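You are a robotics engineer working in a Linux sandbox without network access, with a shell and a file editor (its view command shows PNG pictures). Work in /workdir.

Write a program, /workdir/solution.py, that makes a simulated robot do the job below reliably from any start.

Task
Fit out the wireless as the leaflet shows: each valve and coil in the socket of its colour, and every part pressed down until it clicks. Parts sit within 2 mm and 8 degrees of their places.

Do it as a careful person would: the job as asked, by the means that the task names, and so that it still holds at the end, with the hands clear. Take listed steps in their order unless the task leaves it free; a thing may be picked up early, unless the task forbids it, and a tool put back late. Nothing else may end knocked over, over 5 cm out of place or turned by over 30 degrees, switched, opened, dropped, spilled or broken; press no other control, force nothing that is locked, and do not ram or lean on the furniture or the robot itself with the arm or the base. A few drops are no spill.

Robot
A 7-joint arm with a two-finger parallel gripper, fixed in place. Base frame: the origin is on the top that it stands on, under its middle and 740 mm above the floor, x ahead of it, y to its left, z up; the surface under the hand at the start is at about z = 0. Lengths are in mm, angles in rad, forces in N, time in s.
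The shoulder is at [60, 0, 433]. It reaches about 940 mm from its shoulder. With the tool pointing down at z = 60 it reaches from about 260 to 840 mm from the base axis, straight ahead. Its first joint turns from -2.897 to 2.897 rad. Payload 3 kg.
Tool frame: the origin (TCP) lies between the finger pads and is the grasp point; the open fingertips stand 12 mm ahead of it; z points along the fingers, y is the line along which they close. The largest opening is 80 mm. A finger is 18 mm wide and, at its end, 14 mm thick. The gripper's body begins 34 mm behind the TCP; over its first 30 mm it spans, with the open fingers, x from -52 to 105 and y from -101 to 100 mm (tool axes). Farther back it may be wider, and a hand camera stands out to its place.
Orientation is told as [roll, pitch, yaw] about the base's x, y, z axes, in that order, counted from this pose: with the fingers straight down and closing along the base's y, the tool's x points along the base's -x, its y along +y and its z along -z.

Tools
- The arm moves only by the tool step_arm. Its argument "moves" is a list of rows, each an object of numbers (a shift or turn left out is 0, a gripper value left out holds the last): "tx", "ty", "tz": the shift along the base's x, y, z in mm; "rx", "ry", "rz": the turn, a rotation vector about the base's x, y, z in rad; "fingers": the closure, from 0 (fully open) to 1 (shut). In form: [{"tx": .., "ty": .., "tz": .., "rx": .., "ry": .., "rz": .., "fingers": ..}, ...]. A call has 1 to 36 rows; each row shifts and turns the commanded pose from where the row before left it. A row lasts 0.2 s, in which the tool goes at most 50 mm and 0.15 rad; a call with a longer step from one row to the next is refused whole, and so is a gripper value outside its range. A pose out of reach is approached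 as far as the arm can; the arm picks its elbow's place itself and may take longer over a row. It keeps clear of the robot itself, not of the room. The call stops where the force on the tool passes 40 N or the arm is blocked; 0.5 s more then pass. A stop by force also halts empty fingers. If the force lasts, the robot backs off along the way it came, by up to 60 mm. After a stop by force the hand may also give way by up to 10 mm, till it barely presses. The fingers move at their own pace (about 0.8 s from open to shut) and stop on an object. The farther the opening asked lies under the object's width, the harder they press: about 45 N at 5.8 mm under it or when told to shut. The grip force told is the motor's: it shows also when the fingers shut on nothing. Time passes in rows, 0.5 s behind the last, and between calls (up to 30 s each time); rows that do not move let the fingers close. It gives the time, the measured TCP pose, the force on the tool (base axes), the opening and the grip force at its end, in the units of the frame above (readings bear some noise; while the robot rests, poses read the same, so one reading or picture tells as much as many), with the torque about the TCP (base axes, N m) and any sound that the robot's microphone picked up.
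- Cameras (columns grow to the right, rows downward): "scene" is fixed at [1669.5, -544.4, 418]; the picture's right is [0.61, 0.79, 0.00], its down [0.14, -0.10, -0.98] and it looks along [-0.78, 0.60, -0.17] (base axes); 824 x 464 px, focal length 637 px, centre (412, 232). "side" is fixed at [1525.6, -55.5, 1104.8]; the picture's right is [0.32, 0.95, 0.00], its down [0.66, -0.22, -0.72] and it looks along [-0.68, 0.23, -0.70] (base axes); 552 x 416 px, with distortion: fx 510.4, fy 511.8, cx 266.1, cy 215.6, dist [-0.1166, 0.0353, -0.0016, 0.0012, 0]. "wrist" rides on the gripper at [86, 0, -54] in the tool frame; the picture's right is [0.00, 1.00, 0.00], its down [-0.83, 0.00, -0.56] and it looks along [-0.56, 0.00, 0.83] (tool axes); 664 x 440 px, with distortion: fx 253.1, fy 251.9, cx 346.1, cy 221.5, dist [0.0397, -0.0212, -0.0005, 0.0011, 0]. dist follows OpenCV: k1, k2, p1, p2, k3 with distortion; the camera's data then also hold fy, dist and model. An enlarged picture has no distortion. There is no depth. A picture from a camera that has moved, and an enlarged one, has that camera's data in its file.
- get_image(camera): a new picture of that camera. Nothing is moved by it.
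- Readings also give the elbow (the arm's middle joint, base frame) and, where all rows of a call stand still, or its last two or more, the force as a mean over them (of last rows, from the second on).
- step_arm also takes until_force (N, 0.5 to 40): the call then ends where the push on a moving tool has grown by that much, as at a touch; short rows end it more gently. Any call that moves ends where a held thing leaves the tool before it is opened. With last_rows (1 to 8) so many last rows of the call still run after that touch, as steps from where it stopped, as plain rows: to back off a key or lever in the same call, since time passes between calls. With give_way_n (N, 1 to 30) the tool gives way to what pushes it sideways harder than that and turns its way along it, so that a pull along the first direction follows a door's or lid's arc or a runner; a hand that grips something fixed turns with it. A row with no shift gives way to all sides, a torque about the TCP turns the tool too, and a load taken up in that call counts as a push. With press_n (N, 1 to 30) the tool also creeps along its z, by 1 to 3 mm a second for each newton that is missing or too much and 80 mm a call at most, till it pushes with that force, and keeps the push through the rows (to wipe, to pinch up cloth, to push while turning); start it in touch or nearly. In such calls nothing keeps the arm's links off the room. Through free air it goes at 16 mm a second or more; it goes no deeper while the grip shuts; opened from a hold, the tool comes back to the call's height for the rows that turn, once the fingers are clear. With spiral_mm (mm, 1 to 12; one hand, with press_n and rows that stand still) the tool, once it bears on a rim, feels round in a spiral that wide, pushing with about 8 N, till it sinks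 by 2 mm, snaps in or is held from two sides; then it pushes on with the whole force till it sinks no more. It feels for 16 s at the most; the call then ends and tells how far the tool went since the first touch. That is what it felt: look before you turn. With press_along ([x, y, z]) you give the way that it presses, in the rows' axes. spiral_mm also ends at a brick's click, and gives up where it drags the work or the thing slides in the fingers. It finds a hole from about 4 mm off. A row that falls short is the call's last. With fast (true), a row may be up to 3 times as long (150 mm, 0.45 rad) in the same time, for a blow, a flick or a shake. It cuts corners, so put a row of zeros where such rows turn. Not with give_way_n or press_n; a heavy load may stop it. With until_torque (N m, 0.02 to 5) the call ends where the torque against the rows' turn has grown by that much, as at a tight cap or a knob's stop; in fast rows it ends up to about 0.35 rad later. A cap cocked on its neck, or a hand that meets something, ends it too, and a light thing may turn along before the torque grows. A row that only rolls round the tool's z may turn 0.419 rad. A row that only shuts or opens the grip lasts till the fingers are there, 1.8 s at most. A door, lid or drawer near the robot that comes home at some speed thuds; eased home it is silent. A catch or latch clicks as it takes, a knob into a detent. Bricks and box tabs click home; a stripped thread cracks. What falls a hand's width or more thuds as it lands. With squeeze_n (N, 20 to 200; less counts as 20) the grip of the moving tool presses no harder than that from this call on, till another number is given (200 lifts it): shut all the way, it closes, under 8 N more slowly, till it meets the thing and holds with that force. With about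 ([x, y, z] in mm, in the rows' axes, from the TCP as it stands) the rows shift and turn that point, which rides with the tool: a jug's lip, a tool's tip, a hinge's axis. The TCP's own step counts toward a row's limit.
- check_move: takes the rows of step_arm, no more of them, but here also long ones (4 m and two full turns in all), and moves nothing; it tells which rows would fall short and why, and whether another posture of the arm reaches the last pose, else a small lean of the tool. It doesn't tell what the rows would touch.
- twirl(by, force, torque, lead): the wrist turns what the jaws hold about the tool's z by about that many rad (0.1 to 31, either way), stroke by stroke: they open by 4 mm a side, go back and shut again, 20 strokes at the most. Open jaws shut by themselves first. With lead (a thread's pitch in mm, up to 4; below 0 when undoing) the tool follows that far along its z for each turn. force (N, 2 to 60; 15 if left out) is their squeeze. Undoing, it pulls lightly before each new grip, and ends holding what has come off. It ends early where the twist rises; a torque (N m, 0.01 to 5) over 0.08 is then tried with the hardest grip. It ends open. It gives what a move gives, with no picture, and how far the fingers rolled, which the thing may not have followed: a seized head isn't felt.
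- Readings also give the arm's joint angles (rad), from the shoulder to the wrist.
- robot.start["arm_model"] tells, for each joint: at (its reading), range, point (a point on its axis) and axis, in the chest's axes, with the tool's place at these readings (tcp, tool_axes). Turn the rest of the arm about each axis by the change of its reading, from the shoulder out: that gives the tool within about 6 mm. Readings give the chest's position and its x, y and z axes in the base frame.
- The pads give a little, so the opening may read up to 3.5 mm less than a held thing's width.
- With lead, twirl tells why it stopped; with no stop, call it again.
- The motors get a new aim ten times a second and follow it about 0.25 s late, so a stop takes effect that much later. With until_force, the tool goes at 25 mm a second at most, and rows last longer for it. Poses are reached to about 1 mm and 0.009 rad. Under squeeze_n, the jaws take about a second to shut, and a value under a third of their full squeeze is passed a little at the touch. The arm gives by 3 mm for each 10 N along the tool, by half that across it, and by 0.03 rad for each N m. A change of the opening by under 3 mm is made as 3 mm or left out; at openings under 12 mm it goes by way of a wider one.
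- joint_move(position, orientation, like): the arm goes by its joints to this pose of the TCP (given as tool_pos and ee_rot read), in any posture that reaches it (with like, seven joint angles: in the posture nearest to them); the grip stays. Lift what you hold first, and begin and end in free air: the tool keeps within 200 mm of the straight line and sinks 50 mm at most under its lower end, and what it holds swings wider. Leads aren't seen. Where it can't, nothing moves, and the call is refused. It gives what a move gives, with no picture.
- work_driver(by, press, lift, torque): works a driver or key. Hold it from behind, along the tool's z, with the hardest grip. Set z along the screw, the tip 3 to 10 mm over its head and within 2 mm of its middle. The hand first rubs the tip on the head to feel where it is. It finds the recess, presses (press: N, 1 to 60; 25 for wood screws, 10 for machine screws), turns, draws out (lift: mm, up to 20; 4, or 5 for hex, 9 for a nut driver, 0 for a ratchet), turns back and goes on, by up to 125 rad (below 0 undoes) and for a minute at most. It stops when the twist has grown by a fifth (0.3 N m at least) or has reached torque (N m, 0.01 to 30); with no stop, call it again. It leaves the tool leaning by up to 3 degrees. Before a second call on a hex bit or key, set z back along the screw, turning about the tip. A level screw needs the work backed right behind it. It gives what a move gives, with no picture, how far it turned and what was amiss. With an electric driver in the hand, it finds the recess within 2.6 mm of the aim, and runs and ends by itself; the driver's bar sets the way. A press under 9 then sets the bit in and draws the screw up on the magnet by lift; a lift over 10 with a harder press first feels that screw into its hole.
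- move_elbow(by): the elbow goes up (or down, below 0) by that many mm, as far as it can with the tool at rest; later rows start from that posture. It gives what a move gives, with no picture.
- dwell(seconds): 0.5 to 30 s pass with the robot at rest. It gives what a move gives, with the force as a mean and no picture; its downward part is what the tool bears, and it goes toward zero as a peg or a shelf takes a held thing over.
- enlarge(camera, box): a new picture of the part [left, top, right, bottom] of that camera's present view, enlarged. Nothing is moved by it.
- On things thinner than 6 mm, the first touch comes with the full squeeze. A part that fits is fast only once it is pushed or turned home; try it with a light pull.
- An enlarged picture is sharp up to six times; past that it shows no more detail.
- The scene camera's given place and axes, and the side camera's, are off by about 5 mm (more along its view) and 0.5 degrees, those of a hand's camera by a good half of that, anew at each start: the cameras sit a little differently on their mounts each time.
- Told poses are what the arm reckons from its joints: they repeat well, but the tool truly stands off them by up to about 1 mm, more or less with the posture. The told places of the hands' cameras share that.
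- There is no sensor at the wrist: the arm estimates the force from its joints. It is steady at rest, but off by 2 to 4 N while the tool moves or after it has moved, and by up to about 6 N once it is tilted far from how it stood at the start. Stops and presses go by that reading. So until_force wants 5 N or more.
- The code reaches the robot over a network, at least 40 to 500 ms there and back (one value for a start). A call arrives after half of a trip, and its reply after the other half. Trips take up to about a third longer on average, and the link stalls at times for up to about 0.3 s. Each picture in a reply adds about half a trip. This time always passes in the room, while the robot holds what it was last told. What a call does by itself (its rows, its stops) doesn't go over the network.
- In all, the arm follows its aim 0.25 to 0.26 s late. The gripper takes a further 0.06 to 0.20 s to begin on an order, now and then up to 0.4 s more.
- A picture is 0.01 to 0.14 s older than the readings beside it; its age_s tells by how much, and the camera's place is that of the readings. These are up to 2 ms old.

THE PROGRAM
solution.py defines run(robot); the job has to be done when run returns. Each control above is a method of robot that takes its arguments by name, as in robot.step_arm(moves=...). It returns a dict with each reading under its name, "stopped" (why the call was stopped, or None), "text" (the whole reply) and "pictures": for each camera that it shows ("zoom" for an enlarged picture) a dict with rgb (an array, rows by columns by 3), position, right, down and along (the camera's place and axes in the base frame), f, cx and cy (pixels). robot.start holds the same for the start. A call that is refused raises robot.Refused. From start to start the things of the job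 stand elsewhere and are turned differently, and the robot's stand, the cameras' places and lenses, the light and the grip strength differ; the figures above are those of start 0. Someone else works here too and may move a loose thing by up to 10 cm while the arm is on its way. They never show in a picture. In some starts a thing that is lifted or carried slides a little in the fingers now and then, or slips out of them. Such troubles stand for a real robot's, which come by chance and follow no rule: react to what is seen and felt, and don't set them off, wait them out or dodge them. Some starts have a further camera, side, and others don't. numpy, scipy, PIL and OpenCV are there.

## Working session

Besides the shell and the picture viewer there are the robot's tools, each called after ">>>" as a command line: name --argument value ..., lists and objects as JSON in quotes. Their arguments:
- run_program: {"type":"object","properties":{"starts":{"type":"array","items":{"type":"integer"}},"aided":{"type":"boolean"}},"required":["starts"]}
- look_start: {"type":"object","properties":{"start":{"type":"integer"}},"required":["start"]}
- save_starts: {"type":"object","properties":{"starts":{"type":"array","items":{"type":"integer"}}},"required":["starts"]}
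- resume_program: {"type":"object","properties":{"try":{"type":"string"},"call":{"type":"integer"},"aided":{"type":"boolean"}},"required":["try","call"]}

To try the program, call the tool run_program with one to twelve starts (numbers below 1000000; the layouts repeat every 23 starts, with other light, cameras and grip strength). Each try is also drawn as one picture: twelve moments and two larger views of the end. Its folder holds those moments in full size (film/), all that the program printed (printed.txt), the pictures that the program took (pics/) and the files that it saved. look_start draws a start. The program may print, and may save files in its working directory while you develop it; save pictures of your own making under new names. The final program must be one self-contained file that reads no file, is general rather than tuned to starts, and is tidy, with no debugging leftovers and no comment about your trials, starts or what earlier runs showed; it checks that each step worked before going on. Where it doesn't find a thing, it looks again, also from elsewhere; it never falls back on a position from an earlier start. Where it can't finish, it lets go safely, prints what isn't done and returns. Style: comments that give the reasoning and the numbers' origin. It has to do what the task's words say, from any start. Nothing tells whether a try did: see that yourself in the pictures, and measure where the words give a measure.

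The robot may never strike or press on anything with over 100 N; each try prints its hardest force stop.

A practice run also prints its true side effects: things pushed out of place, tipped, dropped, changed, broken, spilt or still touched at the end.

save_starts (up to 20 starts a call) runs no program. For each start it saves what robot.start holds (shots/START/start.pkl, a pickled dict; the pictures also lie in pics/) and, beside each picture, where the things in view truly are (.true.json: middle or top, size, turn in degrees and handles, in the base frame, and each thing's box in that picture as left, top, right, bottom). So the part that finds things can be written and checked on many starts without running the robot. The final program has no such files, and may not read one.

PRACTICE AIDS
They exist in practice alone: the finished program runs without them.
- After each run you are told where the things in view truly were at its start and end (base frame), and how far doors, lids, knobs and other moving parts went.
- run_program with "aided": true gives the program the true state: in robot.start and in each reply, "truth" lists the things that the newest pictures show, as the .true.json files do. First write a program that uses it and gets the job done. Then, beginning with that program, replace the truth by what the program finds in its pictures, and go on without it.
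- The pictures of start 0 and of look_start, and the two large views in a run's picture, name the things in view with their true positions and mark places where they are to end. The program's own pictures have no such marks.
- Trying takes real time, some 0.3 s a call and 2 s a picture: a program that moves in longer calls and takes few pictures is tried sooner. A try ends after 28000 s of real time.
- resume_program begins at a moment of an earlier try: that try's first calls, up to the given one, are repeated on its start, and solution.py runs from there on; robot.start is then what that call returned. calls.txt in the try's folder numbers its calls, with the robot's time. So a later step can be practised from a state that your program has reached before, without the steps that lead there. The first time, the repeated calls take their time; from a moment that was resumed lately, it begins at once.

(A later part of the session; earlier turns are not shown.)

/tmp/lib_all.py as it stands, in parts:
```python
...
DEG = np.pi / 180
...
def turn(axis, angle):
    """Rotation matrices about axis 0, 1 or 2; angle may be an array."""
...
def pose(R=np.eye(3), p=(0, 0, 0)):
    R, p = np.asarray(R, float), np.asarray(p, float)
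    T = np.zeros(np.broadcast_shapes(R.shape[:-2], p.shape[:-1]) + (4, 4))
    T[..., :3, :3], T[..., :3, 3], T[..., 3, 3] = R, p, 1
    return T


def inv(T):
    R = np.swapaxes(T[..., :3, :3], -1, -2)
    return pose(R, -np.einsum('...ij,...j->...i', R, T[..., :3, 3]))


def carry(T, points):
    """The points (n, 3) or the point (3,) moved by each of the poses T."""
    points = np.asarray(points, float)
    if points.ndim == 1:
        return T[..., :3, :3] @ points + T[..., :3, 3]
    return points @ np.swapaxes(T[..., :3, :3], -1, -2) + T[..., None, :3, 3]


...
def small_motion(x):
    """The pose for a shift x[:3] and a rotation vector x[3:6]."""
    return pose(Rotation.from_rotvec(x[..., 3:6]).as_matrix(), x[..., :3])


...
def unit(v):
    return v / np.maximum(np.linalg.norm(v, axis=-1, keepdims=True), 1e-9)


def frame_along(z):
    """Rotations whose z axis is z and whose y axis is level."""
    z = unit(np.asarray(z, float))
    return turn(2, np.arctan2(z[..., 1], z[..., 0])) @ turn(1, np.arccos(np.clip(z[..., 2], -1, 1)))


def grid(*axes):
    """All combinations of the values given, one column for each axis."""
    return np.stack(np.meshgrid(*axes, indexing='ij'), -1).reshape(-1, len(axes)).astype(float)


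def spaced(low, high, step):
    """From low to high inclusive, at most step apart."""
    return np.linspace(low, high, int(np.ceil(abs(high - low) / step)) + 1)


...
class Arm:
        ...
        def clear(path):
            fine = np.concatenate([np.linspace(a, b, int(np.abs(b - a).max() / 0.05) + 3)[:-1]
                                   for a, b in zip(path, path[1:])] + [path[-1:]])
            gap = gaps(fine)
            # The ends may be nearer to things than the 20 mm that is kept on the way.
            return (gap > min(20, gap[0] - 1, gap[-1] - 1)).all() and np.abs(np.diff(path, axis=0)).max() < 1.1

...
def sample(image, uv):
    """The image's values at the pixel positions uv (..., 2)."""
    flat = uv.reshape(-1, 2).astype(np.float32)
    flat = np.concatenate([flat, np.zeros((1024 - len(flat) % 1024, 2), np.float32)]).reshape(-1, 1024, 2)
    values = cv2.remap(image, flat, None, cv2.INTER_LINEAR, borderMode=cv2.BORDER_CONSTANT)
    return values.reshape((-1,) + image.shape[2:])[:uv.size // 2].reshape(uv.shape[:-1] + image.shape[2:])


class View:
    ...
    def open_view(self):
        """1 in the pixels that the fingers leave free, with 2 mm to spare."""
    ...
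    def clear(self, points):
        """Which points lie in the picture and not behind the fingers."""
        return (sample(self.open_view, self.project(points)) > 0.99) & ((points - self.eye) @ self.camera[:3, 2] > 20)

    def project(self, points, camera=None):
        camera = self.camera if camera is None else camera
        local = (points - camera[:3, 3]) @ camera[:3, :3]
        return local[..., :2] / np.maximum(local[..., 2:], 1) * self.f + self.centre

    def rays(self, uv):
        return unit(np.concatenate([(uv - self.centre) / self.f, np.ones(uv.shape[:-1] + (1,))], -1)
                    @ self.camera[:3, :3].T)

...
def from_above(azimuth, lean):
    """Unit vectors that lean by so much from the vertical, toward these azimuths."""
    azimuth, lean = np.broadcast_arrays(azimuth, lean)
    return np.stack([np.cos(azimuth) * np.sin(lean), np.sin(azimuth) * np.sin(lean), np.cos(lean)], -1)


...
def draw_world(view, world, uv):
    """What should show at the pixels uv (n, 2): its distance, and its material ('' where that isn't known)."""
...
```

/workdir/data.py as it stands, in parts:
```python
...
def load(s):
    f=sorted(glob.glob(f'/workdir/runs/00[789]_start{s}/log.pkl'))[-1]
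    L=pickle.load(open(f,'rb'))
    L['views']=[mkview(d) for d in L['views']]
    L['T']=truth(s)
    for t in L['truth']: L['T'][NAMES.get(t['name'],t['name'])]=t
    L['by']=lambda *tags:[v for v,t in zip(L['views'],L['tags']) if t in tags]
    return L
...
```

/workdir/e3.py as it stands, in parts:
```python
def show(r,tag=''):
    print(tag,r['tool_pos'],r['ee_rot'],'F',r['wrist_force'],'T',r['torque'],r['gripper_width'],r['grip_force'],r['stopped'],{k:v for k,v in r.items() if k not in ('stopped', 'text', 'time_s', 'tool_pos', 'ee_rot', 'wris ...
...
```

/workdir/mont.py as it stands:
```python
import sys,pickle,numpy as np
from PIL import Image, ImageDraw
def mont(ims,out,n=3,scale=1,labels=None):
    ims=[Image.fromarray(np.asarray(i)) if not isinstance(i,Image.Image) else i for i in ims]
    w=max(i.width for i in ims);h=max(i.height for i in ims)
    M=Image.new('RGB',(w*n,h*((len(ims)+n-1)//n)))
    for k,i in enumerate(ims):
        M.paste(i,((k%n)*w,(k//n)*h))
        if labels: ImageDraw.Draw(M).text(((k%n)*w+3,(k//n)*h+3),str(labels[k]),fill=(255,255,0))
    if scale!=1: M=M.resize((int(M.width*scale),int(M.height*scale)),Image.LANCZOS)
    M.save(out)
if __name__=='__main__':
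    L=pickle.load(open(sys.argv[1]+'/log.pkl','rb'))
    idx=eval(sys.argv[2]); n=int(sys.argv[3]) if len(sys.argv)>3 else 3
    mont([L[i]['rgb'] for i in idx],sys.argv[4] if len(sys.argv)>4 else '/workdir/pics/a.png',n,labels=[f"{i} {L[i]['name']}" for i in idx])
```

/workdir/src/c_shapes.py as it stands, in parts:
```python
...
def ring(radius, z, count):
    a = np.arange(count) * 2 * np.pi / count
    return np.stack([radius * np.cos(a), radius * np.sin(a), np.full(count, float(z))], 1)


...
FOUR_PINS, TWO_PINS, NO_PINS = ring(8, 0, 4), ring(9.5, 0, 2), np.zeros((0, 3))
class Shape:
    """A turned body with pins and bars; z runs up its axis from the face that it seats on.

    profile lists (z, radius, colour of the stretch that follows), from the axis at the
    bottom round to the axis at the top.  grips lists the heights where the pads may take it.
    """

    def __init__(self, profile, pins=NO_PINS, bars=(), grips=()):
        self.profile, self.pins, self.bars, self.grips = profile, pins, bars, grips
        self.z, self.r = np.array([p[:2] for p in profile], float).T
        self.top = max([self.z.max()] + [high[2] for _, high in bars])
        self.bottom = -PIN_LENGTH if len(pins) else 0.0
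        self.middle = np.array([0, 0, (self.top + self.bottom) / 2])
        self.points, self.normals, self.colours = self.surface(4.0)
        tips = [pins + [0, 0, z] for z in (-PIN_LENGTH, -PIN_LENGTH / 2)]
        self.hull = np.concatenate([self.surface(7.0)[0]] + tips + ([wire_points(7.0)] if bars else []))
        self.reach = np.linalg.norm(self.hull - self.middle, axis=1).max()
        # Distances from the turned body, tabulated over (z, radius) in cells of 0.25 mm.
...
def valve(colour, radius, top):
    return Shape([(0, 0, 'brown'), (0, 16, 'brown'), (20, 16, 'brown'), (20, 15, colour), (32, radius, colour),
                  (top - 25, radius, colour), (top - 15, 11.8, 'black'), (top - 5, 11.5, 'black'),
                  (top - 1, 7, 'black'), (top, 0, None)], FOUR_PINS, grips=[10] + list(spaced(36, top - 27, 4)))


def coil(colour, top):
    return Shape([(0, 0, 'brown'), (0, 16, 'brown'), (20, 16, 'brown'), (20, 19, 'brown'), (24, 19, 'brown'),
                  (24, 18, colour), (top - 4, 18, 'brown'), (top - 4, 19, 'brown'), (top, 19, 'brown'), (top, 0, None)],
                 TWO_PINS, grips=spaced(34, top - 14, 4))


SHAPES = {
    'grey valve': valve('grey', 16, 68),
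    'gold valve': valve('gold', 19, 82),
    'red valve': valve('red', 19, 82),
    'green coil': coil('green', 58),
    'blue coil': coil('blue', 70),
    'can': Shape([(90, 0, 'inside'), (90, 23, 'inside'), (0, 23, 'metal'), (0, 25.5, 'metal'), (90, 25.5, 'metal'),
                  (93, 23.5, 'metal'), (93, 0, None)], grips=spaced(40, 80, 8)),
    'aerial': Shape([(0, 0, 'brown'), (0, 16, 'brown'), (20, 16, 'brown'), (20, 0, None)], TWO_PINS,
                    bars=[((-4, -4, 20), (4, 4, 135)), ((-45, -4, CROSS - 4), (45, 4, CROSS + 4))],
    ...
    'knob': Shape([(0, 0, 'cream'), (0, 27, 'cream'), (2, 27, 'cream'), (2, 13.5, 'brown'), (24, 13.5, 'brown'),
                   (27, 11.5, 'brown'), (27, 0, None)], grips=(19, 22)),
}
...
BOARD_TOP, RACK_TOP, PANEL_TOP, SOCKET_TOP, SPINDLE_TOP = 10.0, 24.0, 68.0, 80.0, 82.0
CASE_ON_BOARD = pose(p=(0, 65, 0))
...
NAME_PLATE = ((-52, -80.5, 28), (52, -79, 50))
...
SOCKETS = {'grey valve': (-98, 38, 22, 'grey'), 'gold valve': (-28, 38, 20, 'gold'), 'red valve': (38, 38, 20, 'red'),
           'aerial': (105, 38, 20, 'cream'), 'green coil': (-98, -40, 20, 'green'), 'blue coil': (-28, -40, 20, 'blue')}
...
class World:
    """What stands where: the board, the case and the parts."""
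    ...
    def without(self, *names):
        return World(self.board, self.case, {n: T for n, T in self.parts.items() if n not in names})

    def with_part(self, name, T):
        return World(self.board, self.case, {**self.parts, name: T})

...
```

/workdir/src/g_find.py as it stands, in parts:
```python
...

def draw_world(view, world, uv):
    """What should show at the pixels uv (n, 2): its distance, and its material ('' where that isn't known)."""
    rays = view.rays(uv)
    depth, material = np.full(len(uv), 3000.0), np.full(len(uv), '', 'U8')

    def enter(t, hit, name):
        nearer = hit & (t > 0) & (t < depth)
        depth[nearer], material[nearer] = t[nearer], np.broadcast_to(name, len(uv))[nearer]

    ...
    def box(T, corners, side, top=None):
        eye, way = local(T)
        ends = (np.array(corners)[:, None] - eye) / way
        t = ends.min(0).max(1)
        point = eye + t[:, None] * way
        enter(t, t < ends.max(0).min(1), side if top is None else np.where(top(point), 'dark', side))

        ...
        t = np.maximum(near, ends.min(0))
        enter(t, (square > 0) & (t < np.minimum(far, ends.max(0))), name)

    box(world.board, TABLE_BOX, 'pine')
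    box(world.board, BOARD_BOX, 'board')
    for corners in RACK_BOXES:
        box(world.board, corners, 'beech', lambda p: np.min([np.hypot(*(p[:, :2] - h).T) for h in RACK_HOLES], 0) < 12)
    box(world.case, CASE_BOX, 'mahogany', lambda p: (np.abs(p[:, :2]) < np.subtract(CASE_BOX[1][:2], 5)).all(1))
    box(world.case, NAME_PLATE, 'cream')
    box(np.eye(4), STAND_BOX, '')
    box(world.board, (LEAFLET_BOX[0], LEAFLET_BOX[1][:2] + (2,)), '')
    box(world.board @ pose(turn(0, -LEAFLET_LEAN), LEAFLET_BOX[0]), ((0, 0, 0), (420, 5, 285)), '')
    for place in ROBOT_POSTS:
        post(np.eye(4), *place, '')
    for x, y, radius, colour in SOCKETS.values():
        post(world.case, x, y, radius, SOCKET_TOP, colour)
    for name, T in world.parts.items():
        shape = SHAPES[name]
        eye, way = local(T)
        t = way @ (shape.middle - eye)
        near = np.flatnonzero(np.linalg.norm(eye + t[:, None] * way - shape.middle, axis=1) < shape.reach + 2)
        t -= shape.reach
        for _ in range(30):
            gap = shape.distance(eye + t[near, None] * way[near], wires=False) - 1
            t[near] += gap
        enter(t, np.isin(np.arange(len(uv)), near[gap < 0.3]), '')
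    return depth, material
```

View /workdir/pics/a.png

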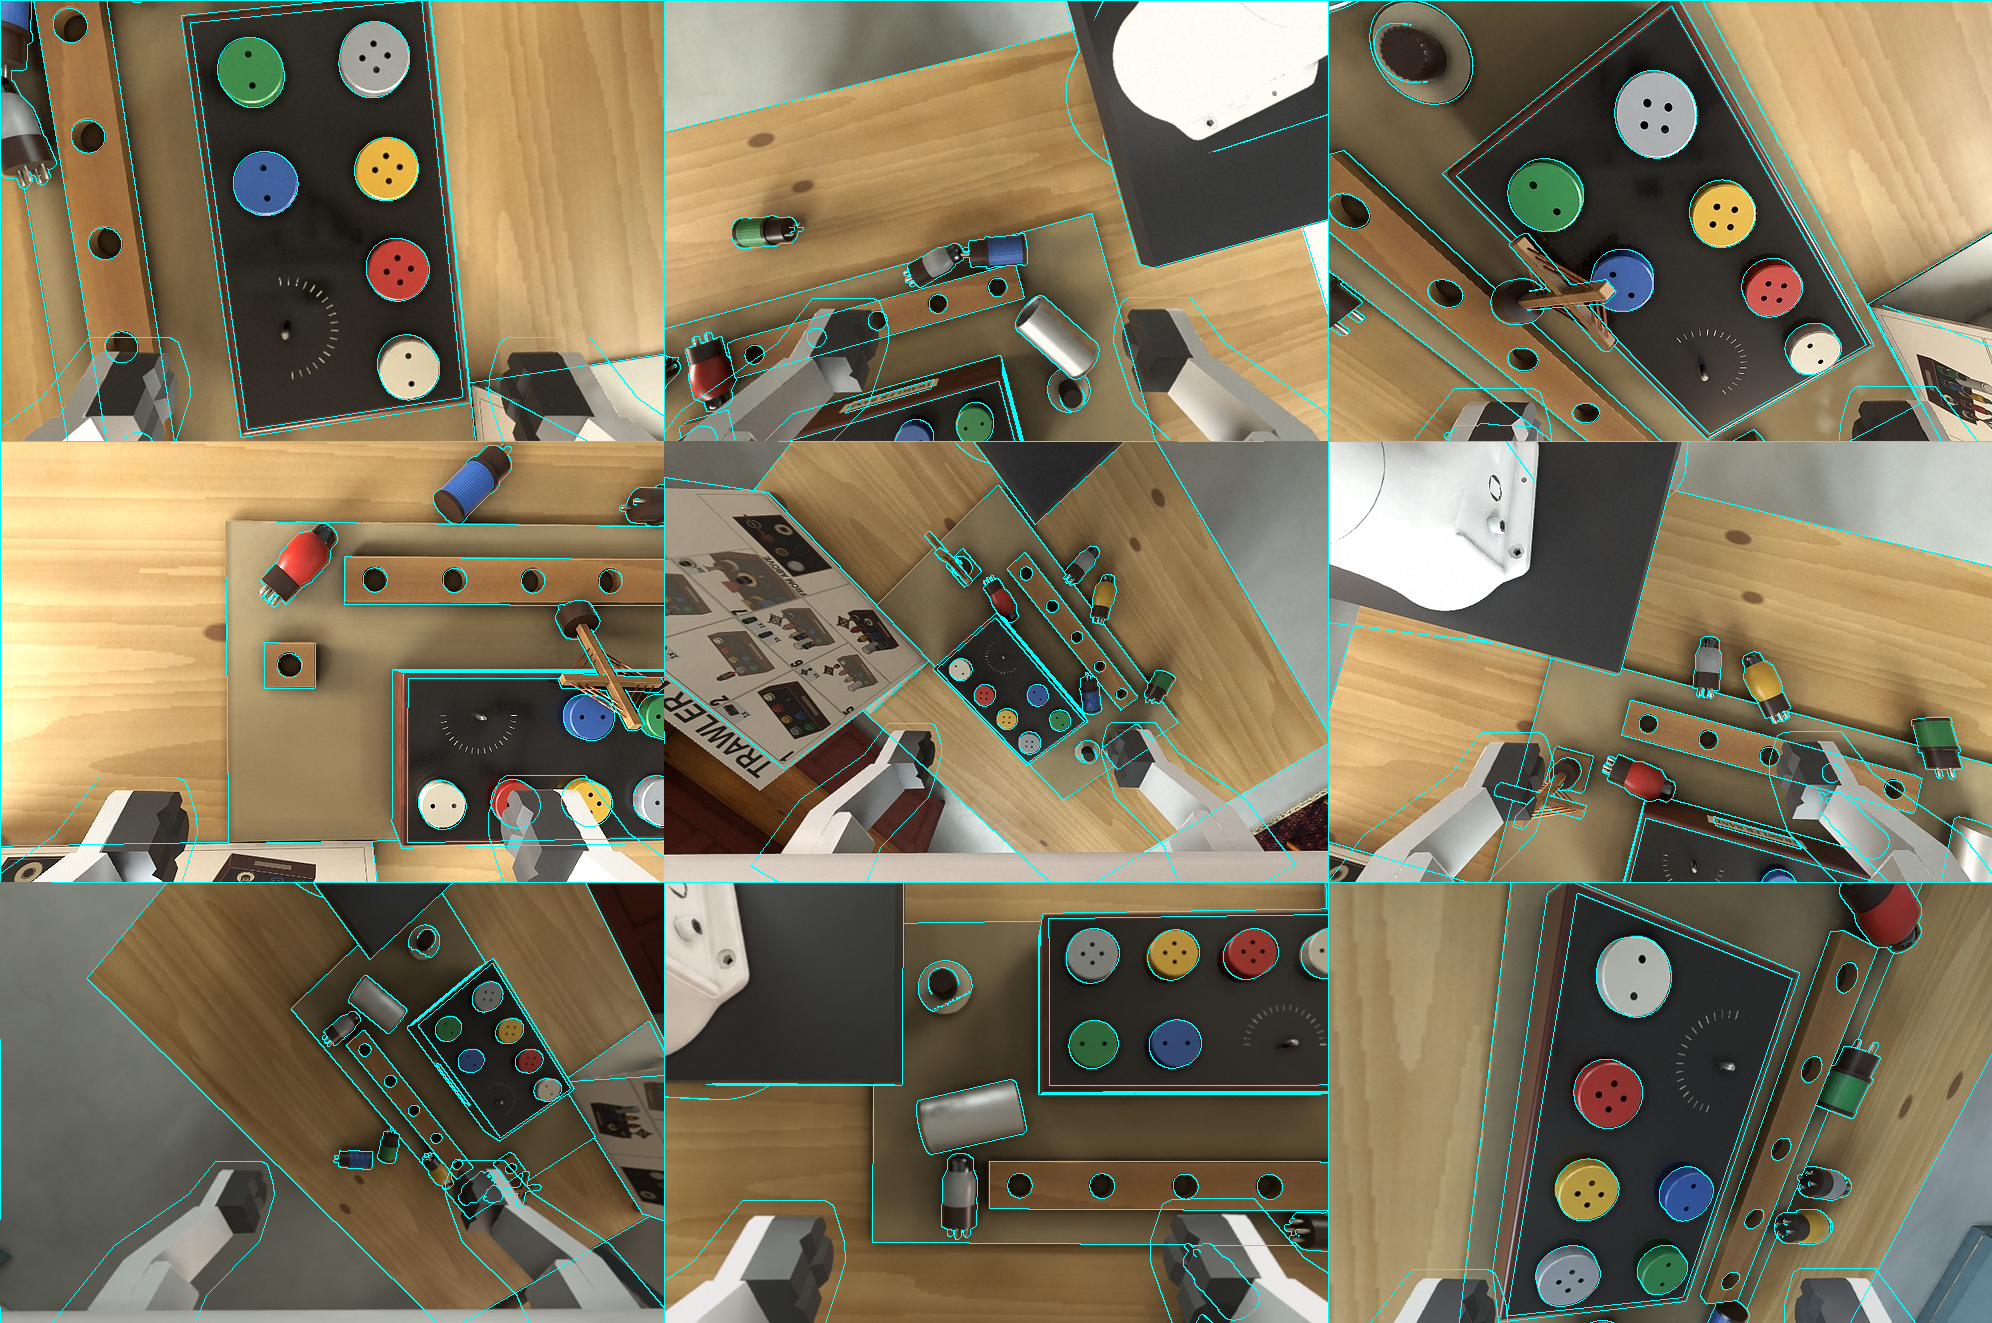

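```bash
cd /workdir && cat > t6.py <<'EOF'
from data import *
import collections
GT=pickle.load(open('gt.pkl','rb')); F=collections.defaultdict(list)
rng=np.random.default_rng(0)
for s in range(23):
    D=load(s); G=GT[s]; case=G['case']
    world=World(case@inv(CASE_ON_BOARD),case,G['parts'])
    for v in D['views']: v.camera=v.told@G['corr']
    P=carry(case,ring(15,80,30)+[-98,38,0])
    white=np.median(np.concatenate([sample(v.rgb,v.project(P))[v.clear(P)] for v in D['by']('cal')]),0)
    print(s,white)
    def add(k,rgb): F[k].append(np.c_[rgb,np.tile(white,(len(rgb),1)),np.full(len(rgb),s)])
    for v in D['by']('survey','cal'):
        h,w=v.rgb.shape[:2]; uv=grid(range(0,h,3),range(0,w,3))[:,::-1]
        d,m=draw_world(v,world,uv); H=len(range(0,h,3))
        ok=sample(v.open_view,uv)>.99
        for k in set(m)-{''}:
            e=ndimage.binary_erosion((m==k).reshape(H,-1)).ravel()&ok
            i=np.flatnonzero(e); i=rng.choice(i,min(len(i),max(30,len(i)//20)),replace=False) if len(i) else i
            add('bg '+k,sample(v.rgb,uv[i]))
        for name,T in G['parts'].items():
            sh=SHAPES[name]; P=carry(T,sh.points); N=sh.normals@T[:3,:3].T
            c=(N*unit(v.eye-P)).sum(1); i=np.flatnonzero((c>0.35)&v.clear(P))
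            if not len(i): continue
            d,_=draw_world(v,world,v.project(P[i])); i=i[np.linalg.norm(P[i]-v.eye,axis=1)<d+4]
            i=i[rng.random(len(i))<c[i]]
            for k in set(sh.colours[i]): add(k+(' a' if name=='aerial' and k=='beech' else ''),sample(v.rgb,v.project(P[i[sh.colours[i]==k]])))
F={k:np.concatenate(v) for k,v in F.items()}
pickle.dump(F,open('colours.pkl','wb'))
EOF
python t6.py; cat > t7.py <<'EOF'
import pickle,numpy as np,cv2
from mont import mont
F=pickle.load(open('colours.pkl','rb')); ims=[];lab=[]
np.set_printoptions(suppress=True,precision=2)
for k in sorted(F):
    X=F[k]; l=np.log(X[:,:3]/X[:,3:6]+0.1)
    f=np.c_[l[:,0]-l[:,1],l[:,2]-l[:,1],l.max(1)]
    print(k,len(X),np.median(f,0),1.48*np.median(np.abs(f-np.median(f,0)),0))
    im=np.zeros((200,400,3),np.uint8)
    for j,(u,v) in enumerate((((f[:,0]+1)/2.5,(f[:,1]+1.4)/2.5),((f[:,2]+2.2)/3,(f[:,1]-f[:,0]+2)/3.5))):
        H=np.histogram2d(v,u,200,[[0,1],[0,1]])[0]; im[:,200*j:200*j+200]=(255*(H/H.max())**.35)[...,None]
    im[112,:200,0]=120; im[:,80,0]=120; im[114,200:,0]=120; im[:,346,0]=120; im[:,200]=(0,0,255); im[:,0]=(0,255,0); im[0]=(0,255,0)
    ims.append(im); lab.append(k)
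mont(ims,'pics/a.png',4,labels=lab)
EOF
python t7.py
```

```text
0 [165.95312 164.75732 157.01562]
1 [131.89844 136.34375 137.28125]
2 [133.98438 141.95703 149.03516]
3 [123.345215 126.32666  131.97949 ]
4 [173.15625 166.25    162.73926]
5 [163.54102 173.17188 171.24219]
6 [116.28223  126.194824 131.57129 ]
7 [109.06641 131.03613 151.21484]
8 [120.02051  121.546875 119.      ]
9 [137.11865 139.67285 140.625  ]
10 [170.55957 173.36328 173.6294 ]
11 [139.05176 141.69336 143.82812]
12 [118.86279  119.049805 115.98779 ]
13 [106.873535 110.09668  110.28516 ]
14 [113.52051  116.70215  120.265625]
15 [115.4375   116.48242  110.953125]
16 [126.90625 139.88281 150.87793]
17 [107.87842  119.046875 122.134766]
18 [123.302734 129.27783  131.3501  ]
19 [122.85156 134.2373  140.41699]
20 [121.600586 128.53223  130.00488 ]
21 [197.13525 200.64258 195.     ]
22 [160.84375 166.1831  165.6377 ]
beech a 4279 [ 0.31 -0.39  0.01] [0.03 0.05 0.19]
bg beech 13708 [ 0.31 -0.41 -0.03] [0.02 0.04 0.11]
bg blue 4495 [-0.32  0.46  0.07] [0.05 0.03 0.07]
bg board 47714 [ 0.15 -0.28 -0.23] [0.03 0.03 0.23]
bg cream 5452 [ 0.06 -0.11  0.35] [0.02 0.02 0.17]
bg dark 45079 [ 0.06 -0.07 -0.97] [0.03 0.03 0.16]
bg gold 3954 [ 0.23 -0.76  0.39] [0.02 0.1  0.07]
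bg green 4499 [-0.63 -0.45 -0.08] [0.07 0.04 0.08]
bg grey 4436 [-0.  -0.   0.1] [0.01 0.01 0.08]
bg mahogany 7680 [ 0.37 -0.22 -0.49] [0.08 0.09 0.27]
bg pine 88749 [ 0.22 -0.38  0.27] [0.03 0.04 0.15]
bg red 3949 [ 0.92 -0.11  0.23] [0.12 0.04 0.09]
black 4803 [ 0.04 -0.05 -0.85] [0.08 0.08 0.32]
blue 6155 [-0.28  0.43 -0.02] [0.07 0.05 0.2 ]
brown 23824 [ 0.2  -0.13 -0.83] [0.06 0.08 0.23]
cream 3882 [ 0.07 -0.16 -0.03] [0.03 0.03 0.31]
gold 7166 [ 0.25 -0.78  0.24] [0.04 0.09 0.2 ]
green 5217 [-0.53 -0.44 -0.27] [0.1  0.05 0.22]
grey 4744 [ 0.01 -0.02 -0.06] [0.03 0.02 0.18]
inside 263 [ 0.03 -0.06 -1.09] [0.05 0.04 0.3 ]
metal 14227 [ 0.04 -0.05  0.12] [0.04 0.04 0.27]
red 4895 [ 0.93 -0.14  0.08] [0.13 0.06 0.24]
```

View /workdir/pics/a.png

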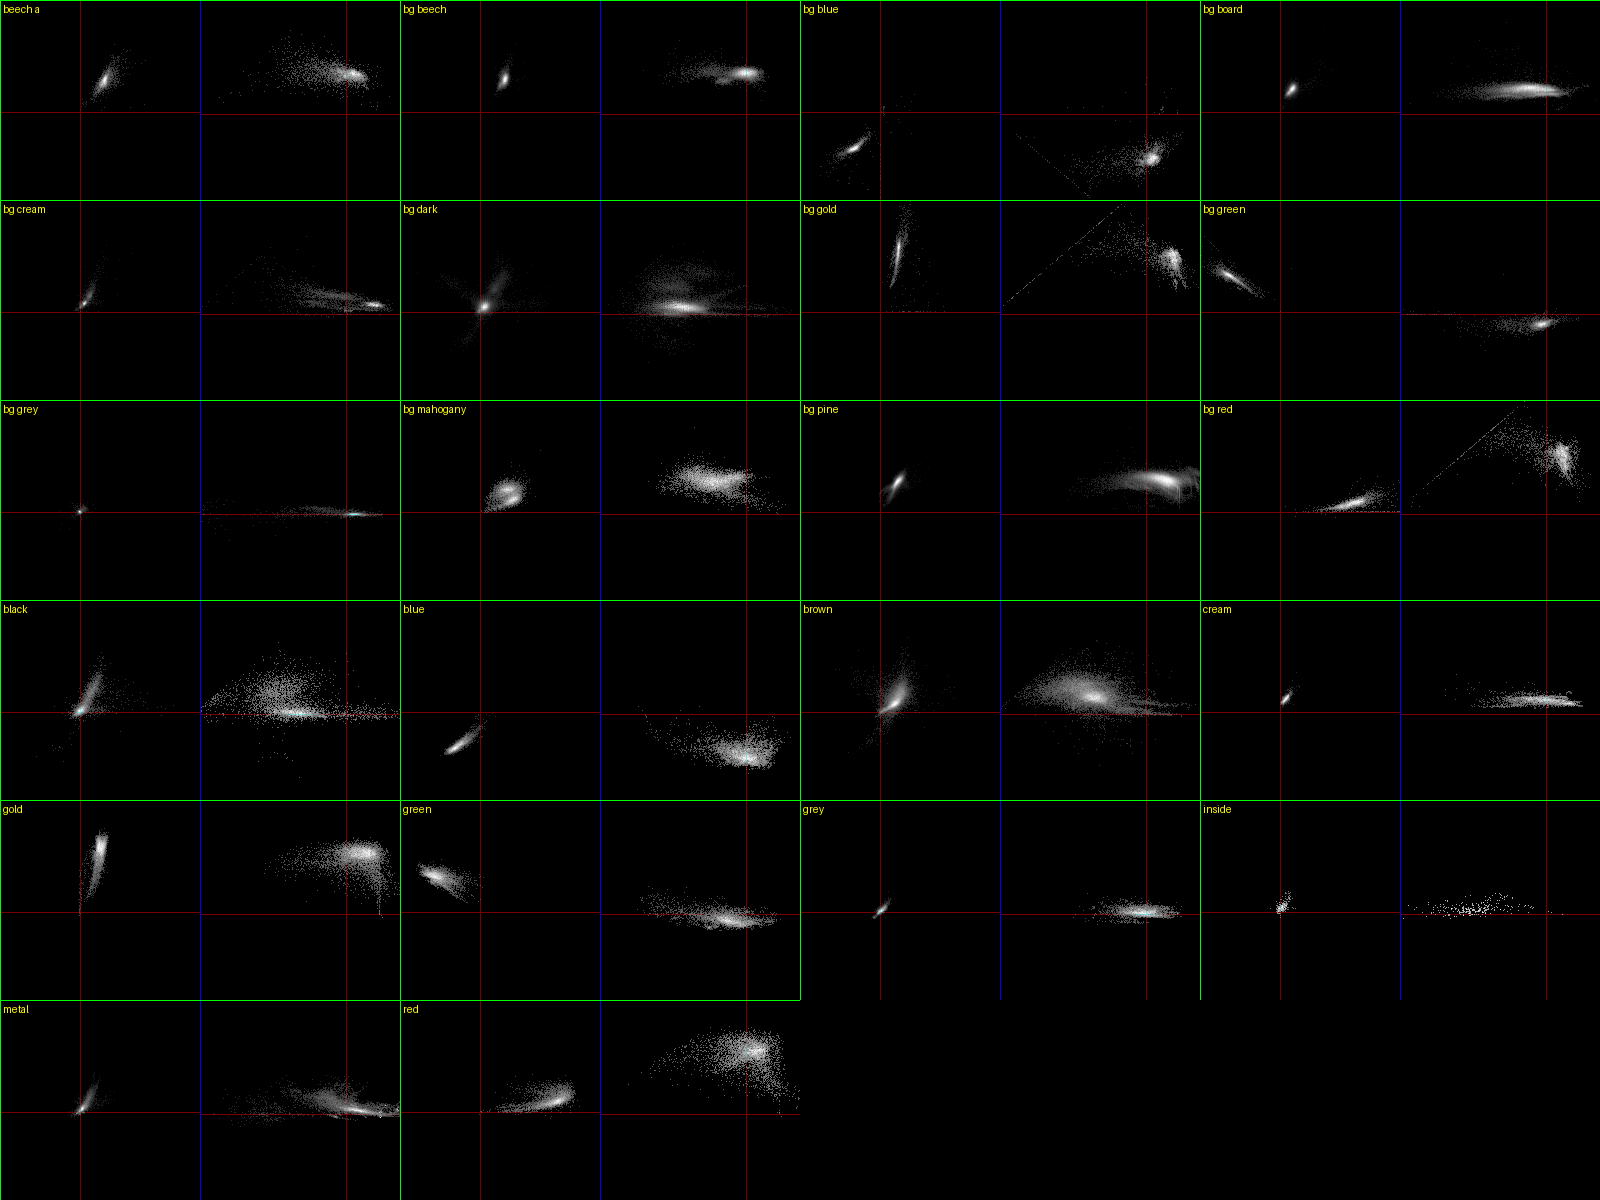

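```bash
cd /workdir && cat > t8.py <<'EOF'
import pickle,numpy as np
F=pickle.load(open('colours.pkl','rb'))
G={'beech':['beech a'],'board':['bg board'],'pine':['bg pine'],'dark':['bg dark'],'mahogany':['bg mahogany']}
for k in 'black blue brown cream gold green grey inside metal red'.split(): G[k]=[k]
for k,ks in G.items():
    X=np.concatenate([F[j] for j in ks]); X=X[X[:,:3].max(1)<250]; l=np.log(X[:,:3]/X[:,3:6]+0.1)
    f=np.c_[l[:,0]-l[:,1],l[:,2]-l[:,1],l.max(1)]; w=np.ones(len(f))
    for _ in range(30):
        m=w@f/w.sum(); C=((f-m).T*w)@(f-m)/len(f); d=((f-m)@np.linalg.inv(C)*(f-m)).sum(1); w=(5+3)/(5+d)
    s=np.sqrt(np.diag(C)); R=C/s/s[:,None]
    print("    '%s': (%.2f, %.2f, %.2f, %.3f, %.3f, %.2f, %.1f),"%(k,*m,*s,R[0,1]),'#',R[0,2].round(1),R[1,2].round(1))
EOF
python t8.py
```

```text
    'beech': (0.31, -0.39, 0.01, 0.033, 0.047, 0.19, -0.7), # -0.2 0.3
    'board': (0.15, -0.28, -0.23, 0.023, 0.028, 0.20, -0.6), # -0.1 0.0
    'pine': (0.22, -0.38, 0.25, 0.027, 0.037, 0.14, -0.8), # -0.4 0.2
    'dark': (0.06, -0.07, -0.96, 0.033, 0.035, 0.15, -0.4), # -0.1 0.2
    'mahogany': (0.37, -0.21, -0.49, 0.073, 0.072, 0.23, 0.1), # -0.1 0.1
    'black': (0.05, -0.09, -0.82, 0.074, 0.113, 0.33, -0.8), # -0.3 0.4
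    'blue': (-0.28, 0.43, -0.03, 0.064, 0.047, 0.20, -0.9), # -0.3 0.1
    'brown': (0.20, -0.14, -0.83, 0.059, 0.075, 0.24, -0.6), # -0.4 0.4
    'cream': (0.07, -0.16, -0.03, 0.022, 0.026, 0.25, -0.8), # -0.2 0.3
    'gold': (0.25, -0.78, 0.21, 0.032, 0.098, 0.18, -0.4), # -0.2 -0.0
    'green': (-0.54, -0.44, -0.28, 0.090, 0.051, 0.22, 0.6), # -0.3 0.2
    'grey': (0.01, -0.02, -0.06, 0.026, 0.023, 0.17, -0.8), # -0.1 0.2
    'inside': (0.03, -0.06, -1.08, 0.038, 0.043, 0.31, -0.6), # 0.3 -0.3
    'metal': (0.04, -0.06, 0.11, 0.034, 0.045, 0.23, -0.8), # -0.5 0.7
    'red': (0.93, -0.14, 0.05, 0.126, 0.057, 0.22, -0.5), # 0.0 0.2
```

```bash
cd /workdir && python - <<'EOF'
p='/workdir/src/g_find.py'; s=open(p).read()
s=s.replace("""def draw_world(""","""# Colours measured against the grey socket's, as log(red / green), log(blue / green) and log brightness: the
# three means, the three spreads, and the correlation of the first two.  The backgrounds' spreads in
# brightness are doubled for shadows and patches of sun.
COLOURS = {
    'pine': (0.22, -0.38, 0.20, 0.035, 0.045, 0.30, -0.7),
    'board': (0.15, -0.28, -0.25, 0.030, 0.035, 0.40, -0.6),
    'beech': (0.31, -0.39, -0.05, 0.035, 0.050, 0.28, -0.6),
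    'mahogany': (0.37, -0.21, -0.55, 0.090, 0.090, 0.40, 0.0),
    'dark': (0.08, -0.09, -0.96, 0.050, 0.060, 0.35, -0.6),
    'black': (0.05, -0.09, -0.85, 0.075, 0.110, 0.33, -0.8),
    'brown': (0.20, -0.14, -0.83, 0.060, 0.075, 0.25, -0.6),
    'cream': (0.07, -0.16, 0.00, 0.025, 0.030, 0.30, -0.7),
    'metal': (0.04, -0.06, 0.11, 0.035, 0.045, 0.30, -0.8),
    'grey': (0.01, -0.02, -0.06, 0.030, 0.030, 0.25, -0.7),
    'gold': (0.25, -0.78, 0.15, 0.040, 0.100, 0.30, -0.4),
    'red': (0.93, -0.14, 0.00, 0.140, 0.060, 0.30, -0.5),
    'green': (-0.54, -0.44, -0.28, 0.100, 0.060, 0.30, 0.6),
    'blue': (-0.28, 0.43, -0.03, 0.070, 0.055, 0.30, -0.8),
}
MATERIALS = list(COLOURS)


def grey_socket_colour(views, case):
    points = carry(case, ring(15, SOCKET_TOP, 30) + (SOCKETS['grey valve'][:2] + (0,)))
    return np.median(np.concatenate([sample(view.rgb, view.project(points))[view.clear(points)] for view in views]), 0)


def likelihoods(rgb, white):
    \"\"\"The log likelihood of each material at each pixel: long-tailed, and with a floor for odd colours.\"\"\"
    log = np.log(rgb / white + 0.1).astype(np.float32)
    features = log[..., 0] - log[..., 1], log[..., 2] - log[..., 1], log.max(-1)
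    layers = []
    for *numbers, rho in COLOURS.values():
        a, b, light = [(f - mean) / spread for f, mean, spread in zip(features, numbers[:3], numbers[3:])]
        square = (a * a - 2 * rho * a * b + b * b) / (1 - rho ** 2) + light * light
        layers.append(np.log((1 + square / 5) ** -4 / float(np.prod(numbers[3:]) * np.sqrt(1 - rho ** 2)) + 1))
    return np.stack(layers, -1)


def draw_world(""",1)
s=s.replace("box(world.case, NAME_PLATE, 'cream')","box(world.case, NAME_PLATE, '')").replace("(420, 5, 285)","(420, 5, 330)")
# split off the part drawing
i=s.index("    for name, T in world.parts.items():")
s=s[:i]+'''    return depth, material


def draw_part(view, name, T, uv):
    """The part's distance at the pixels uv, found by stepping along their rays; infinite where it doesn't show."""
    shape, depth = SHAPES[name], np.full(len(uv), np.inf)
    eye, way = carry(inv(T), view.eye), view.rays(uv) @ T[:3, :3]
    t = way @ (shape.middle - eye)
    near = np.flatnonzero(np.linalg.norm(eye + t[:, None] * way - shape.middle, axis=1) < shape.reach + 2)
    t = t[near] - shape.reach
    for _ in range(30):
        gap = shape.distance(eye + t[:, None] * way[near], wires=False) - 1
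        t += gap
    depth[near[gap < 0.3]] = t[gap < 0.3]
    return depth


class Search:
    """Looks for parts in a set of views, by how much better than the bare scene they explain the colours."""

    def __init__(self, views, world, white):
        self.views, self.world, self.maps = views, world, []
        for view in views:
            small = cv2.blur(view.rgb, (3, 3))[::2, ::2]
            uv = grid(*map(range, small.shape[:2]))[:, ::-1] * 2
            depth, material = draw_world(view, world, uv)
            material = material.reshape(small.shape[:2])
            like = likelihoods(small, white)
            # Next to a border between two materials either may show.
            plain = np.zeros(material.shape, np.float32)
            for k, name in enumerate(MATERIALS):
                plain = np.maximum(plain, like[..., k] * ndimage.maximum_filter(material == name, 3))
            known = (ndimage.minimum_filter(material != '', 3) & (view.open_view[::2, ::2] > 0) & (small.max(-1) < 250))
            known[[0, -1]] = known[:, [0, -1]] = False
            self.maps.append((uv, depth.reshape(known.shape), known, np.clip(like - plain[..., None], -4, 4)))
        self.covers = {}
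        for name, T in world.parts.items():
            self.place(name, T)

    def place(self, name, T):
        self.world = self.world.with_part(name, T)
        self.covers[name] = [draw_part(view, name, T, uv).reshape(depth.shape)
                             for view, (uv, depth, _, _) in zip(self.views, self.maps)]

    def evidence(self, name):
        """For each view: how far one can see, and the votes, leaving out what the other parts explain."""
        layers = []
        for k, (_, depth, known, votes) in enumerate(self.maps):
            others = np.min([c[k] for n, c in self.covers.items() if n != name] + [np.full(depth.shape, np.inf)], 0)
            layers.append((np.where(known & (others > depth), depth, 0), votes))
        return layers

    def votes(self, layers, points, colours):
        """For each view: the votes for these colours at the points (..., n, 3), and where they count."""
        for view, (depth, votes) in zip(self.views, layers):
            u, v = np.moveaxis(np.clip(view.project(points) / 2 + 0.5, 0, np.array(depth.shape[::-1]) - 1), -1, 0)
            u, v = u.astype(int), v.astype(int)
            back = view.eye - points
            distance = np.sqrt(np.einsum('...i,...i->...', back, back))
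            yield votes[v, u, colours], distance < depth[v, u] + 5, back / distance[..., None]

    def score(self, layers, name, T, every=1):
        """The votes summed over the part's visible area at the poses T, and that area (cm2, all views together)."""
        shape = SHAPES[name]
        colours = np.array([MATERIALS.index(c) for c in shape.colours[::every]])
        normals = shape.normals[::every] @ np.swapaxes(T[:, :3, :3], 1, 2)
        total = area = 0
        for vote, shown, back in self.votes(layers, carry(T, shape.points[::every]), colours):
            facing = np.einsum('...i,...i->...', normals, back).clip(0) * shown * (0.16 * every)
            total, area = total + (facing * vote).sum(1), area + facing.sum(1)
        return total, area

    def seeds(self, layers, name, region):
        """The few places of the region where the views agree best on the part's telling colour."""
        key = SHAPES[name].key
        patch = grid((-9, 0, 9), (-9, 0, 9), [0])
        total = sum((vote * shown).sum(1) for vote, shown, _ in
                    self.votes(layers, region[:, None] + patch, MATERIALS.index(key[0])))
        seeds = []
        for _ in range(6):
            seeds.append(region[total.argmax()])
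            total = np.where(np.linalg.norm(region - seeds[-1], axis=1) < 22, -np.inf, total)
        return np.array(seeds)

    def polish(self, layers, name, T):
        """Improve a pose by trying random ones round it, ever more narrowly; the part has to rest on something."""
        shape, draw = SHAPES[name], np.random.default_rng(0)
        middle, others = pose(p=shape.middle), self.world.without(name)
        spread = np.array([5, 5, 5, 0.2, 0.2, 0.4 * bool(shape.bars)])
        for _ in range(14):
            x = draw.normal(0, 1, (80, 6)) * spread
            x[0] = 0
            tries = T @ middle @ small_motion(x) @ inv(middle)
            total, area = self.score(layers, name, tries, 2)
            gap = np.abs(others.gap(tries, shape.hull[::3], within=25.0) - 0.5)
            total = total - 0.03 * area.max() * np.maximum(gap - 2, 0)
            best = np.argsort(-total)[:10]
            T = T @ middle @ small_motion(x[best].mean(0)) @ inv(middle)
            spread = 0.55 * spread + 0.5 * np.sqrt((x[best] ** 2).mean(0)) * 0.8
        return T, total[best].mean()

    def find(self, name, region, guess=None):
        """The part's best pose with its telling colour in the region, the mean vote for it, and the area seen."""
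        shape, layers = SHAPES[name], self.evidence(name)
        axes = [frame_along(from_above(np.arange(0, 360, step) * DEG, lean * DEG))
                for lean, step in ((0, 360), (25, 45), (50, 24), (72, 18), (90, 15), (108, 18), (135, 45), (180, 360))]
        spins = turn(2, np.arange(0, 180, 30 if shape.bars else 180) * DEG)
        turns = pose((np.concatenate(axes)[:, None] @ spins).reshape(-1, 3, 3)) @ pose(p=(0, 0, -shape.key[1]))
        tries = (pose(p=self.seeds(layers, name, region))[:, None] @ turns).reshape(-1, 4, 4)
        total = self.score(layers, name, tries, 3)[0]
        starts = [] if guess is None else [guess]
        for _ in range(5):
            starts.append(tries[total.argmax()])
            alike = (tries[:, :3, 2] @ starts[-1][:3, 2] > 0.8) & (np.linalg.norm(tries[:, :3, 3] - starts[-1][:3, 3], axis=1) < 45)
            total = np.where(alike, -np.inf, total)
        T = max((self.polish(layers, name, start) for start in starts), key=lambda found: found[1])[0]
        total, area = self.score(layers, name, T[None])
        return T, total[0] / max(area[0], 1), area[0]
'''
open(p,'w').write(s)

p='/workdir/src/c_shapes.py'; s=open(p).read()
s=s.replace('''    bottom round to the axis at the top.  grips lists the heights where the pads may take it.
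    """

    def __init__(self, profile, pins=NO_PINS, bars=(), grips=()):
        self.profile, self.pins, self.bars, self.grips = profile, pins, bars, grips
''','''    bottom round to the axis at the top.  key is its most telling colour and the height of that.
    grips lists the heights where the pads may take it.
    """

    def __init__(self, profile, key=None, pins=NO_PINS, bars=(), grips=()):
        self.profile, self.key, self.pins, self.bars, self.grips = profile, key, pins, bars, grips
''')
s=s.replace("(top, 0, None)], FOUR_PINS, grips","(top, 0, None)], (colour, top / 2 + 3), FOUR_PINS,\n                 grips")
s=s.replace("                 TWO_PINS, grips=spaced(34","                 (colour, top / 2 + 10), TWO_PINS, grips=spaced(34")
s=s.replace("""Shape([(90, 0, 'inside'), (90, 23, 'inside'), (0, 23, 'metal'), (0, 25.5, 'metal'), (90, 25.5, 'metal'),
                  (93, 23.5, 'metal'), (93, 0, None)], grips""","""Shape([(0, 0, 'dark'), (0, 23, 'metal'), (0, 25.5, 'metal'), (90, 25.5, 'metal'), (93, 23.5, 'metal'),
                  (93, 0, None)], ('metal', 46), grips""")
s=s.replace("(20, 0, None)], TWO_PINS,","(20, 0, None)], ('brown', 10), TWO_PINS,")
s=s.replace("(27, 0, None)], grips","(27, 0, None)], ('brown', 20), grips")
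open(p,'w').write(s)
EOF
cat > t9.py <<'EOF'
from data import *
import time,sys
GT=pickle.load(open('gt.pkl','rb'))
for s in eval(sys.argv[1]):
    D=load(s); G=GT[s]; case=G['case']; t0=time.time()
    world=World(case@inv(CASE_ON_BOARD),case)
    for v in D['views']: v.camera=v.told@G['corr']
    white=grey_socket_colour(D['by']('cal'),case)
    S=Search(D['by']('survey','cal'),world,white)
    region=carry(world.board,grid(spaced(-450,450,7),spaced(-410,200,7),(22,38,60)))
    region=region[world.distance(region)>8]
    out=[]
    for name in ('red valve','blue coil','green coil','gold valve','can','grey valve','knob','aerial'):
        T,q,a=S.find(name,region); S.place(name,T); sh=SHAPES[name]; U=G['parts'][name]
        e=np.linalg.norm(carry(T,sh.middle)-carry(U,sh.middle)); an=np.arccos(np.clip(T[:3,2]@U[:3,2],-1,1))/DEG
        out.append('%s %.1f/%.0f %.0f,%.0f%s'%(name[:4],q,a,e,an,' !!' if e>5 or an>12 else ''))
    print(s,'|'.join(out),round(time.time()-t0),flush=True)
EOF
export OMP_NUM_THREADS=1 OPENBLAS_NUM_THREADS=1; python t9.py "range(0,12)" > /tmp/a.txt & sleep 1; python t9.py "range(12,23)" > /tmp/b.txt; wait; cat /tmp/a.txt /tmp/b.txt
```

```text
0 red  2.8/77 1,1|blue 3.6/81 1,1|gree 2.5/80 1,4|gold 2.5/37 1,5|can 3.3/74 3,177 !!|grey 3.6/113 1,2|knob 3.2/48 3,8|aeri 0.8/31 9,3 !! 12
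1 red  3.2/89 0,2|blue 3.4/72 1,2|gree 3.0/160 1,2|gold 3.0/160 1,1|can 3.2/185 2,3|grey 3.5/92 2,2|knob 3.1/62 3,10|aeri 1.3/34 5,3 !! 11
2 red  1.0/147 186,91 !!|blue 0.0/0 511,80 !!|gree 3.3/49 2,3|gold 3.1/75 1,2|can 3.0/65 5,7 !!|grey 3.4/133 2,3|knob 3.6/24 2,4|aeri 3.2/41 3,1 11
3 red  3.0/78 1,2|blue 3.5/123 1,1|gree 2.8/51 1,1|gold 3.1/139 1,1|can 2.6/66 7,5 !!|grey 3.4/106 1,2|knob 2.5/62 2,3|aeri 2.5/47 1,1 11
4 red  3.0/72 2,2|blue 3.5/120 1,1|gree 2.7/112 2,3|gold 3.3/58 1,2|can 3.3/72 4,178 !!|grey 3.6/91 1,2|knob 3.1/62 2,11|aeri 1.0/31 8,4 !! 11
5 red  0.9/91 327,92 !!|blue 0.0/0 332,170 !!|gree 3.2/107 2,2|gold 3.1/80 1,1|can 2.5/84 9,11 !!|grey 3.6/45 1,2|knob 3.6/36 2,6|aeri 2.7/59 2,0 11
6 red  3.0/55 4,0|blue 3.5/138 1,1|gree 3.2/101 0,2|gold 3.1/126 1,1|can 3.3/151 1,177 !!|grey 3.4/72 1,3|knob 3.0/61 1,5|aeri 1.3/34 11,3 !! 11
7 red  3.0/127 1,4|blue 3.4/110 1,1|gree 3.2/128 1,4|gold 3.3/85 1,1|can 3.5/137 3,178 !!|grey 3.5/66 1,3|knob 3.0/50 2,10|aeri 3.3/56 2,1 11
8 red  2.7/94 0,1|blue 2.9/166 1,1|gree 3.1/90 1,0|gold 3.1/108 0,2|can 3.1/81 15,0 !!|grey 3.5/43 2,7|knob 2.9/51 1,3|aeri 1.9/72 8,4 !! 12
9 red  3.0/54 2,2|blue 3.5/53 2,4|gree 3.5/42 4,3|gold 3.1/113 1,3|can 2.9/130 1,1|grey 3.5/40 1,2|knob 3.2/24 3,2|aeri 3.1/37 6,10 !! 11
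10 red  3.1/47 1,3|blue 3.3/85 1,1|gree 3.6/102 1,2|gold 3.4/47 1,2|can 3.1/82 2,177 !!|grey 3.2/48 1,2|knob 2.6/97 1,4|aeri 2.8/170 2,1 11
11 red  1.7/31 7,2 !!|blue 3.0/50 2,3|gree 2.6/165 2,1|gold 3.0/127 2,3|can 3.1/158 3,2|grey 3.4/88 1,2|knob 2.5/68 2,5|aeri 1.6/43 8,4 !! 10
12 red  1.7/41 2,2|blue 3.2/53 2,3|gree 2.9/82 0,1|gold 3.2/80 1,1|can 2.7/113 7,15 !!|grey 3.3/81 1,2|knob 2.5/47 2,7|aeri 3.4/52 1,1 12
13 red  2.8/72 1,2|blue 3.2/106 0,1|gree 2.6/95 2,2|gold 2.9/54 1,3|can 3.2/92 9,177 !!|grey 3.4/124 1,1|knob 2.2/37 1,1|aeri 2.9/48 3,4 11
14 red  3.3/50 0,5|blue 3.4/97 1,0|gree 2.9/45 3,4|gold 3.2/50 2,6|can 3.3/140 2,1|grey 3.2/51 1,3|knob 3.0/43 1,3|aeri 2.7/52 1,2 11
15 red  3.3/50 2,2|blue 2.9/51 2,3|gree 2.8/79 1,1|gold 3.0/77 1,4|can 3.6/196 1,179 !!|grey 3.5/93 1,2|knob 3.0/36 3,2|aeri 3.4/57 1,0 11
16 red  3.3/68 0,2|blue 3.4/59 2,1|gree 3.3/110 2,2|gold 3.3/117 1,1|can 2.3/68 15,140 !!|grey 3.6/77 1,2|knob 2.3/19 8,112 !!|aeri 3.2/56 3,2 11
17 red  3.0/80 1,6|blue 3.4/97 1,2|gree 2.3/43 3,5|gold 3.0/118 1,4|can 3.4/81 1,1|grey 3.1/77 1,1|knob 3.1/46 5,14 !!|aeri 3.0/52 2,2 11
18 red  3.0/77 1,3|blue 3.3/50 0,1|gree 3.1/53 2,2|gold 3.2/116 1,1|can 3.1/57 8,166 !!|grey 3.3/53 0,3|knob 2.7/44 2,3|aeri 3.0/51 1,1 11
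19 red  3.1/70 1,2|blue 3.5/47 1,2|gree 3.1/45 3,3|gold 3.1/172 1,1|can 3.0/54 5,32 !!|grey 3.3/92 1,4|knob 3.2/55 2,4|aeri 2.4/46 5,3 !! 11
20 red  3.1/60 0,2|blue 3.4/59 1,3|gree 3.1/136 1,2|gold 3.2/114 1,3|can 3.1/93 1,2|grey 3.4/88 1,1|knob 3.4/26 2,5|aeri 2.8/66 1,1 11
21 red  3.0/56 1,3|blue 2.7/113 41,123 !!|gree 2.8/54 3,8|gold 2.9/107 0,1|can 3.2/99 2,1|grey 3.6/74 2,3|knob 2.9/92 2,5|aeri 2.1/45 9,5 !! 11
22 red  2.9/109 1,1|blue 3.4/129 1,1|gree 3.2/84 1,5|gold 3.2/101 1,1|can 2.9/113 2,1|grey 3.6/80 1,1|knob 3.4/46 1,7|aeri 1.9/42 4,1 11
```

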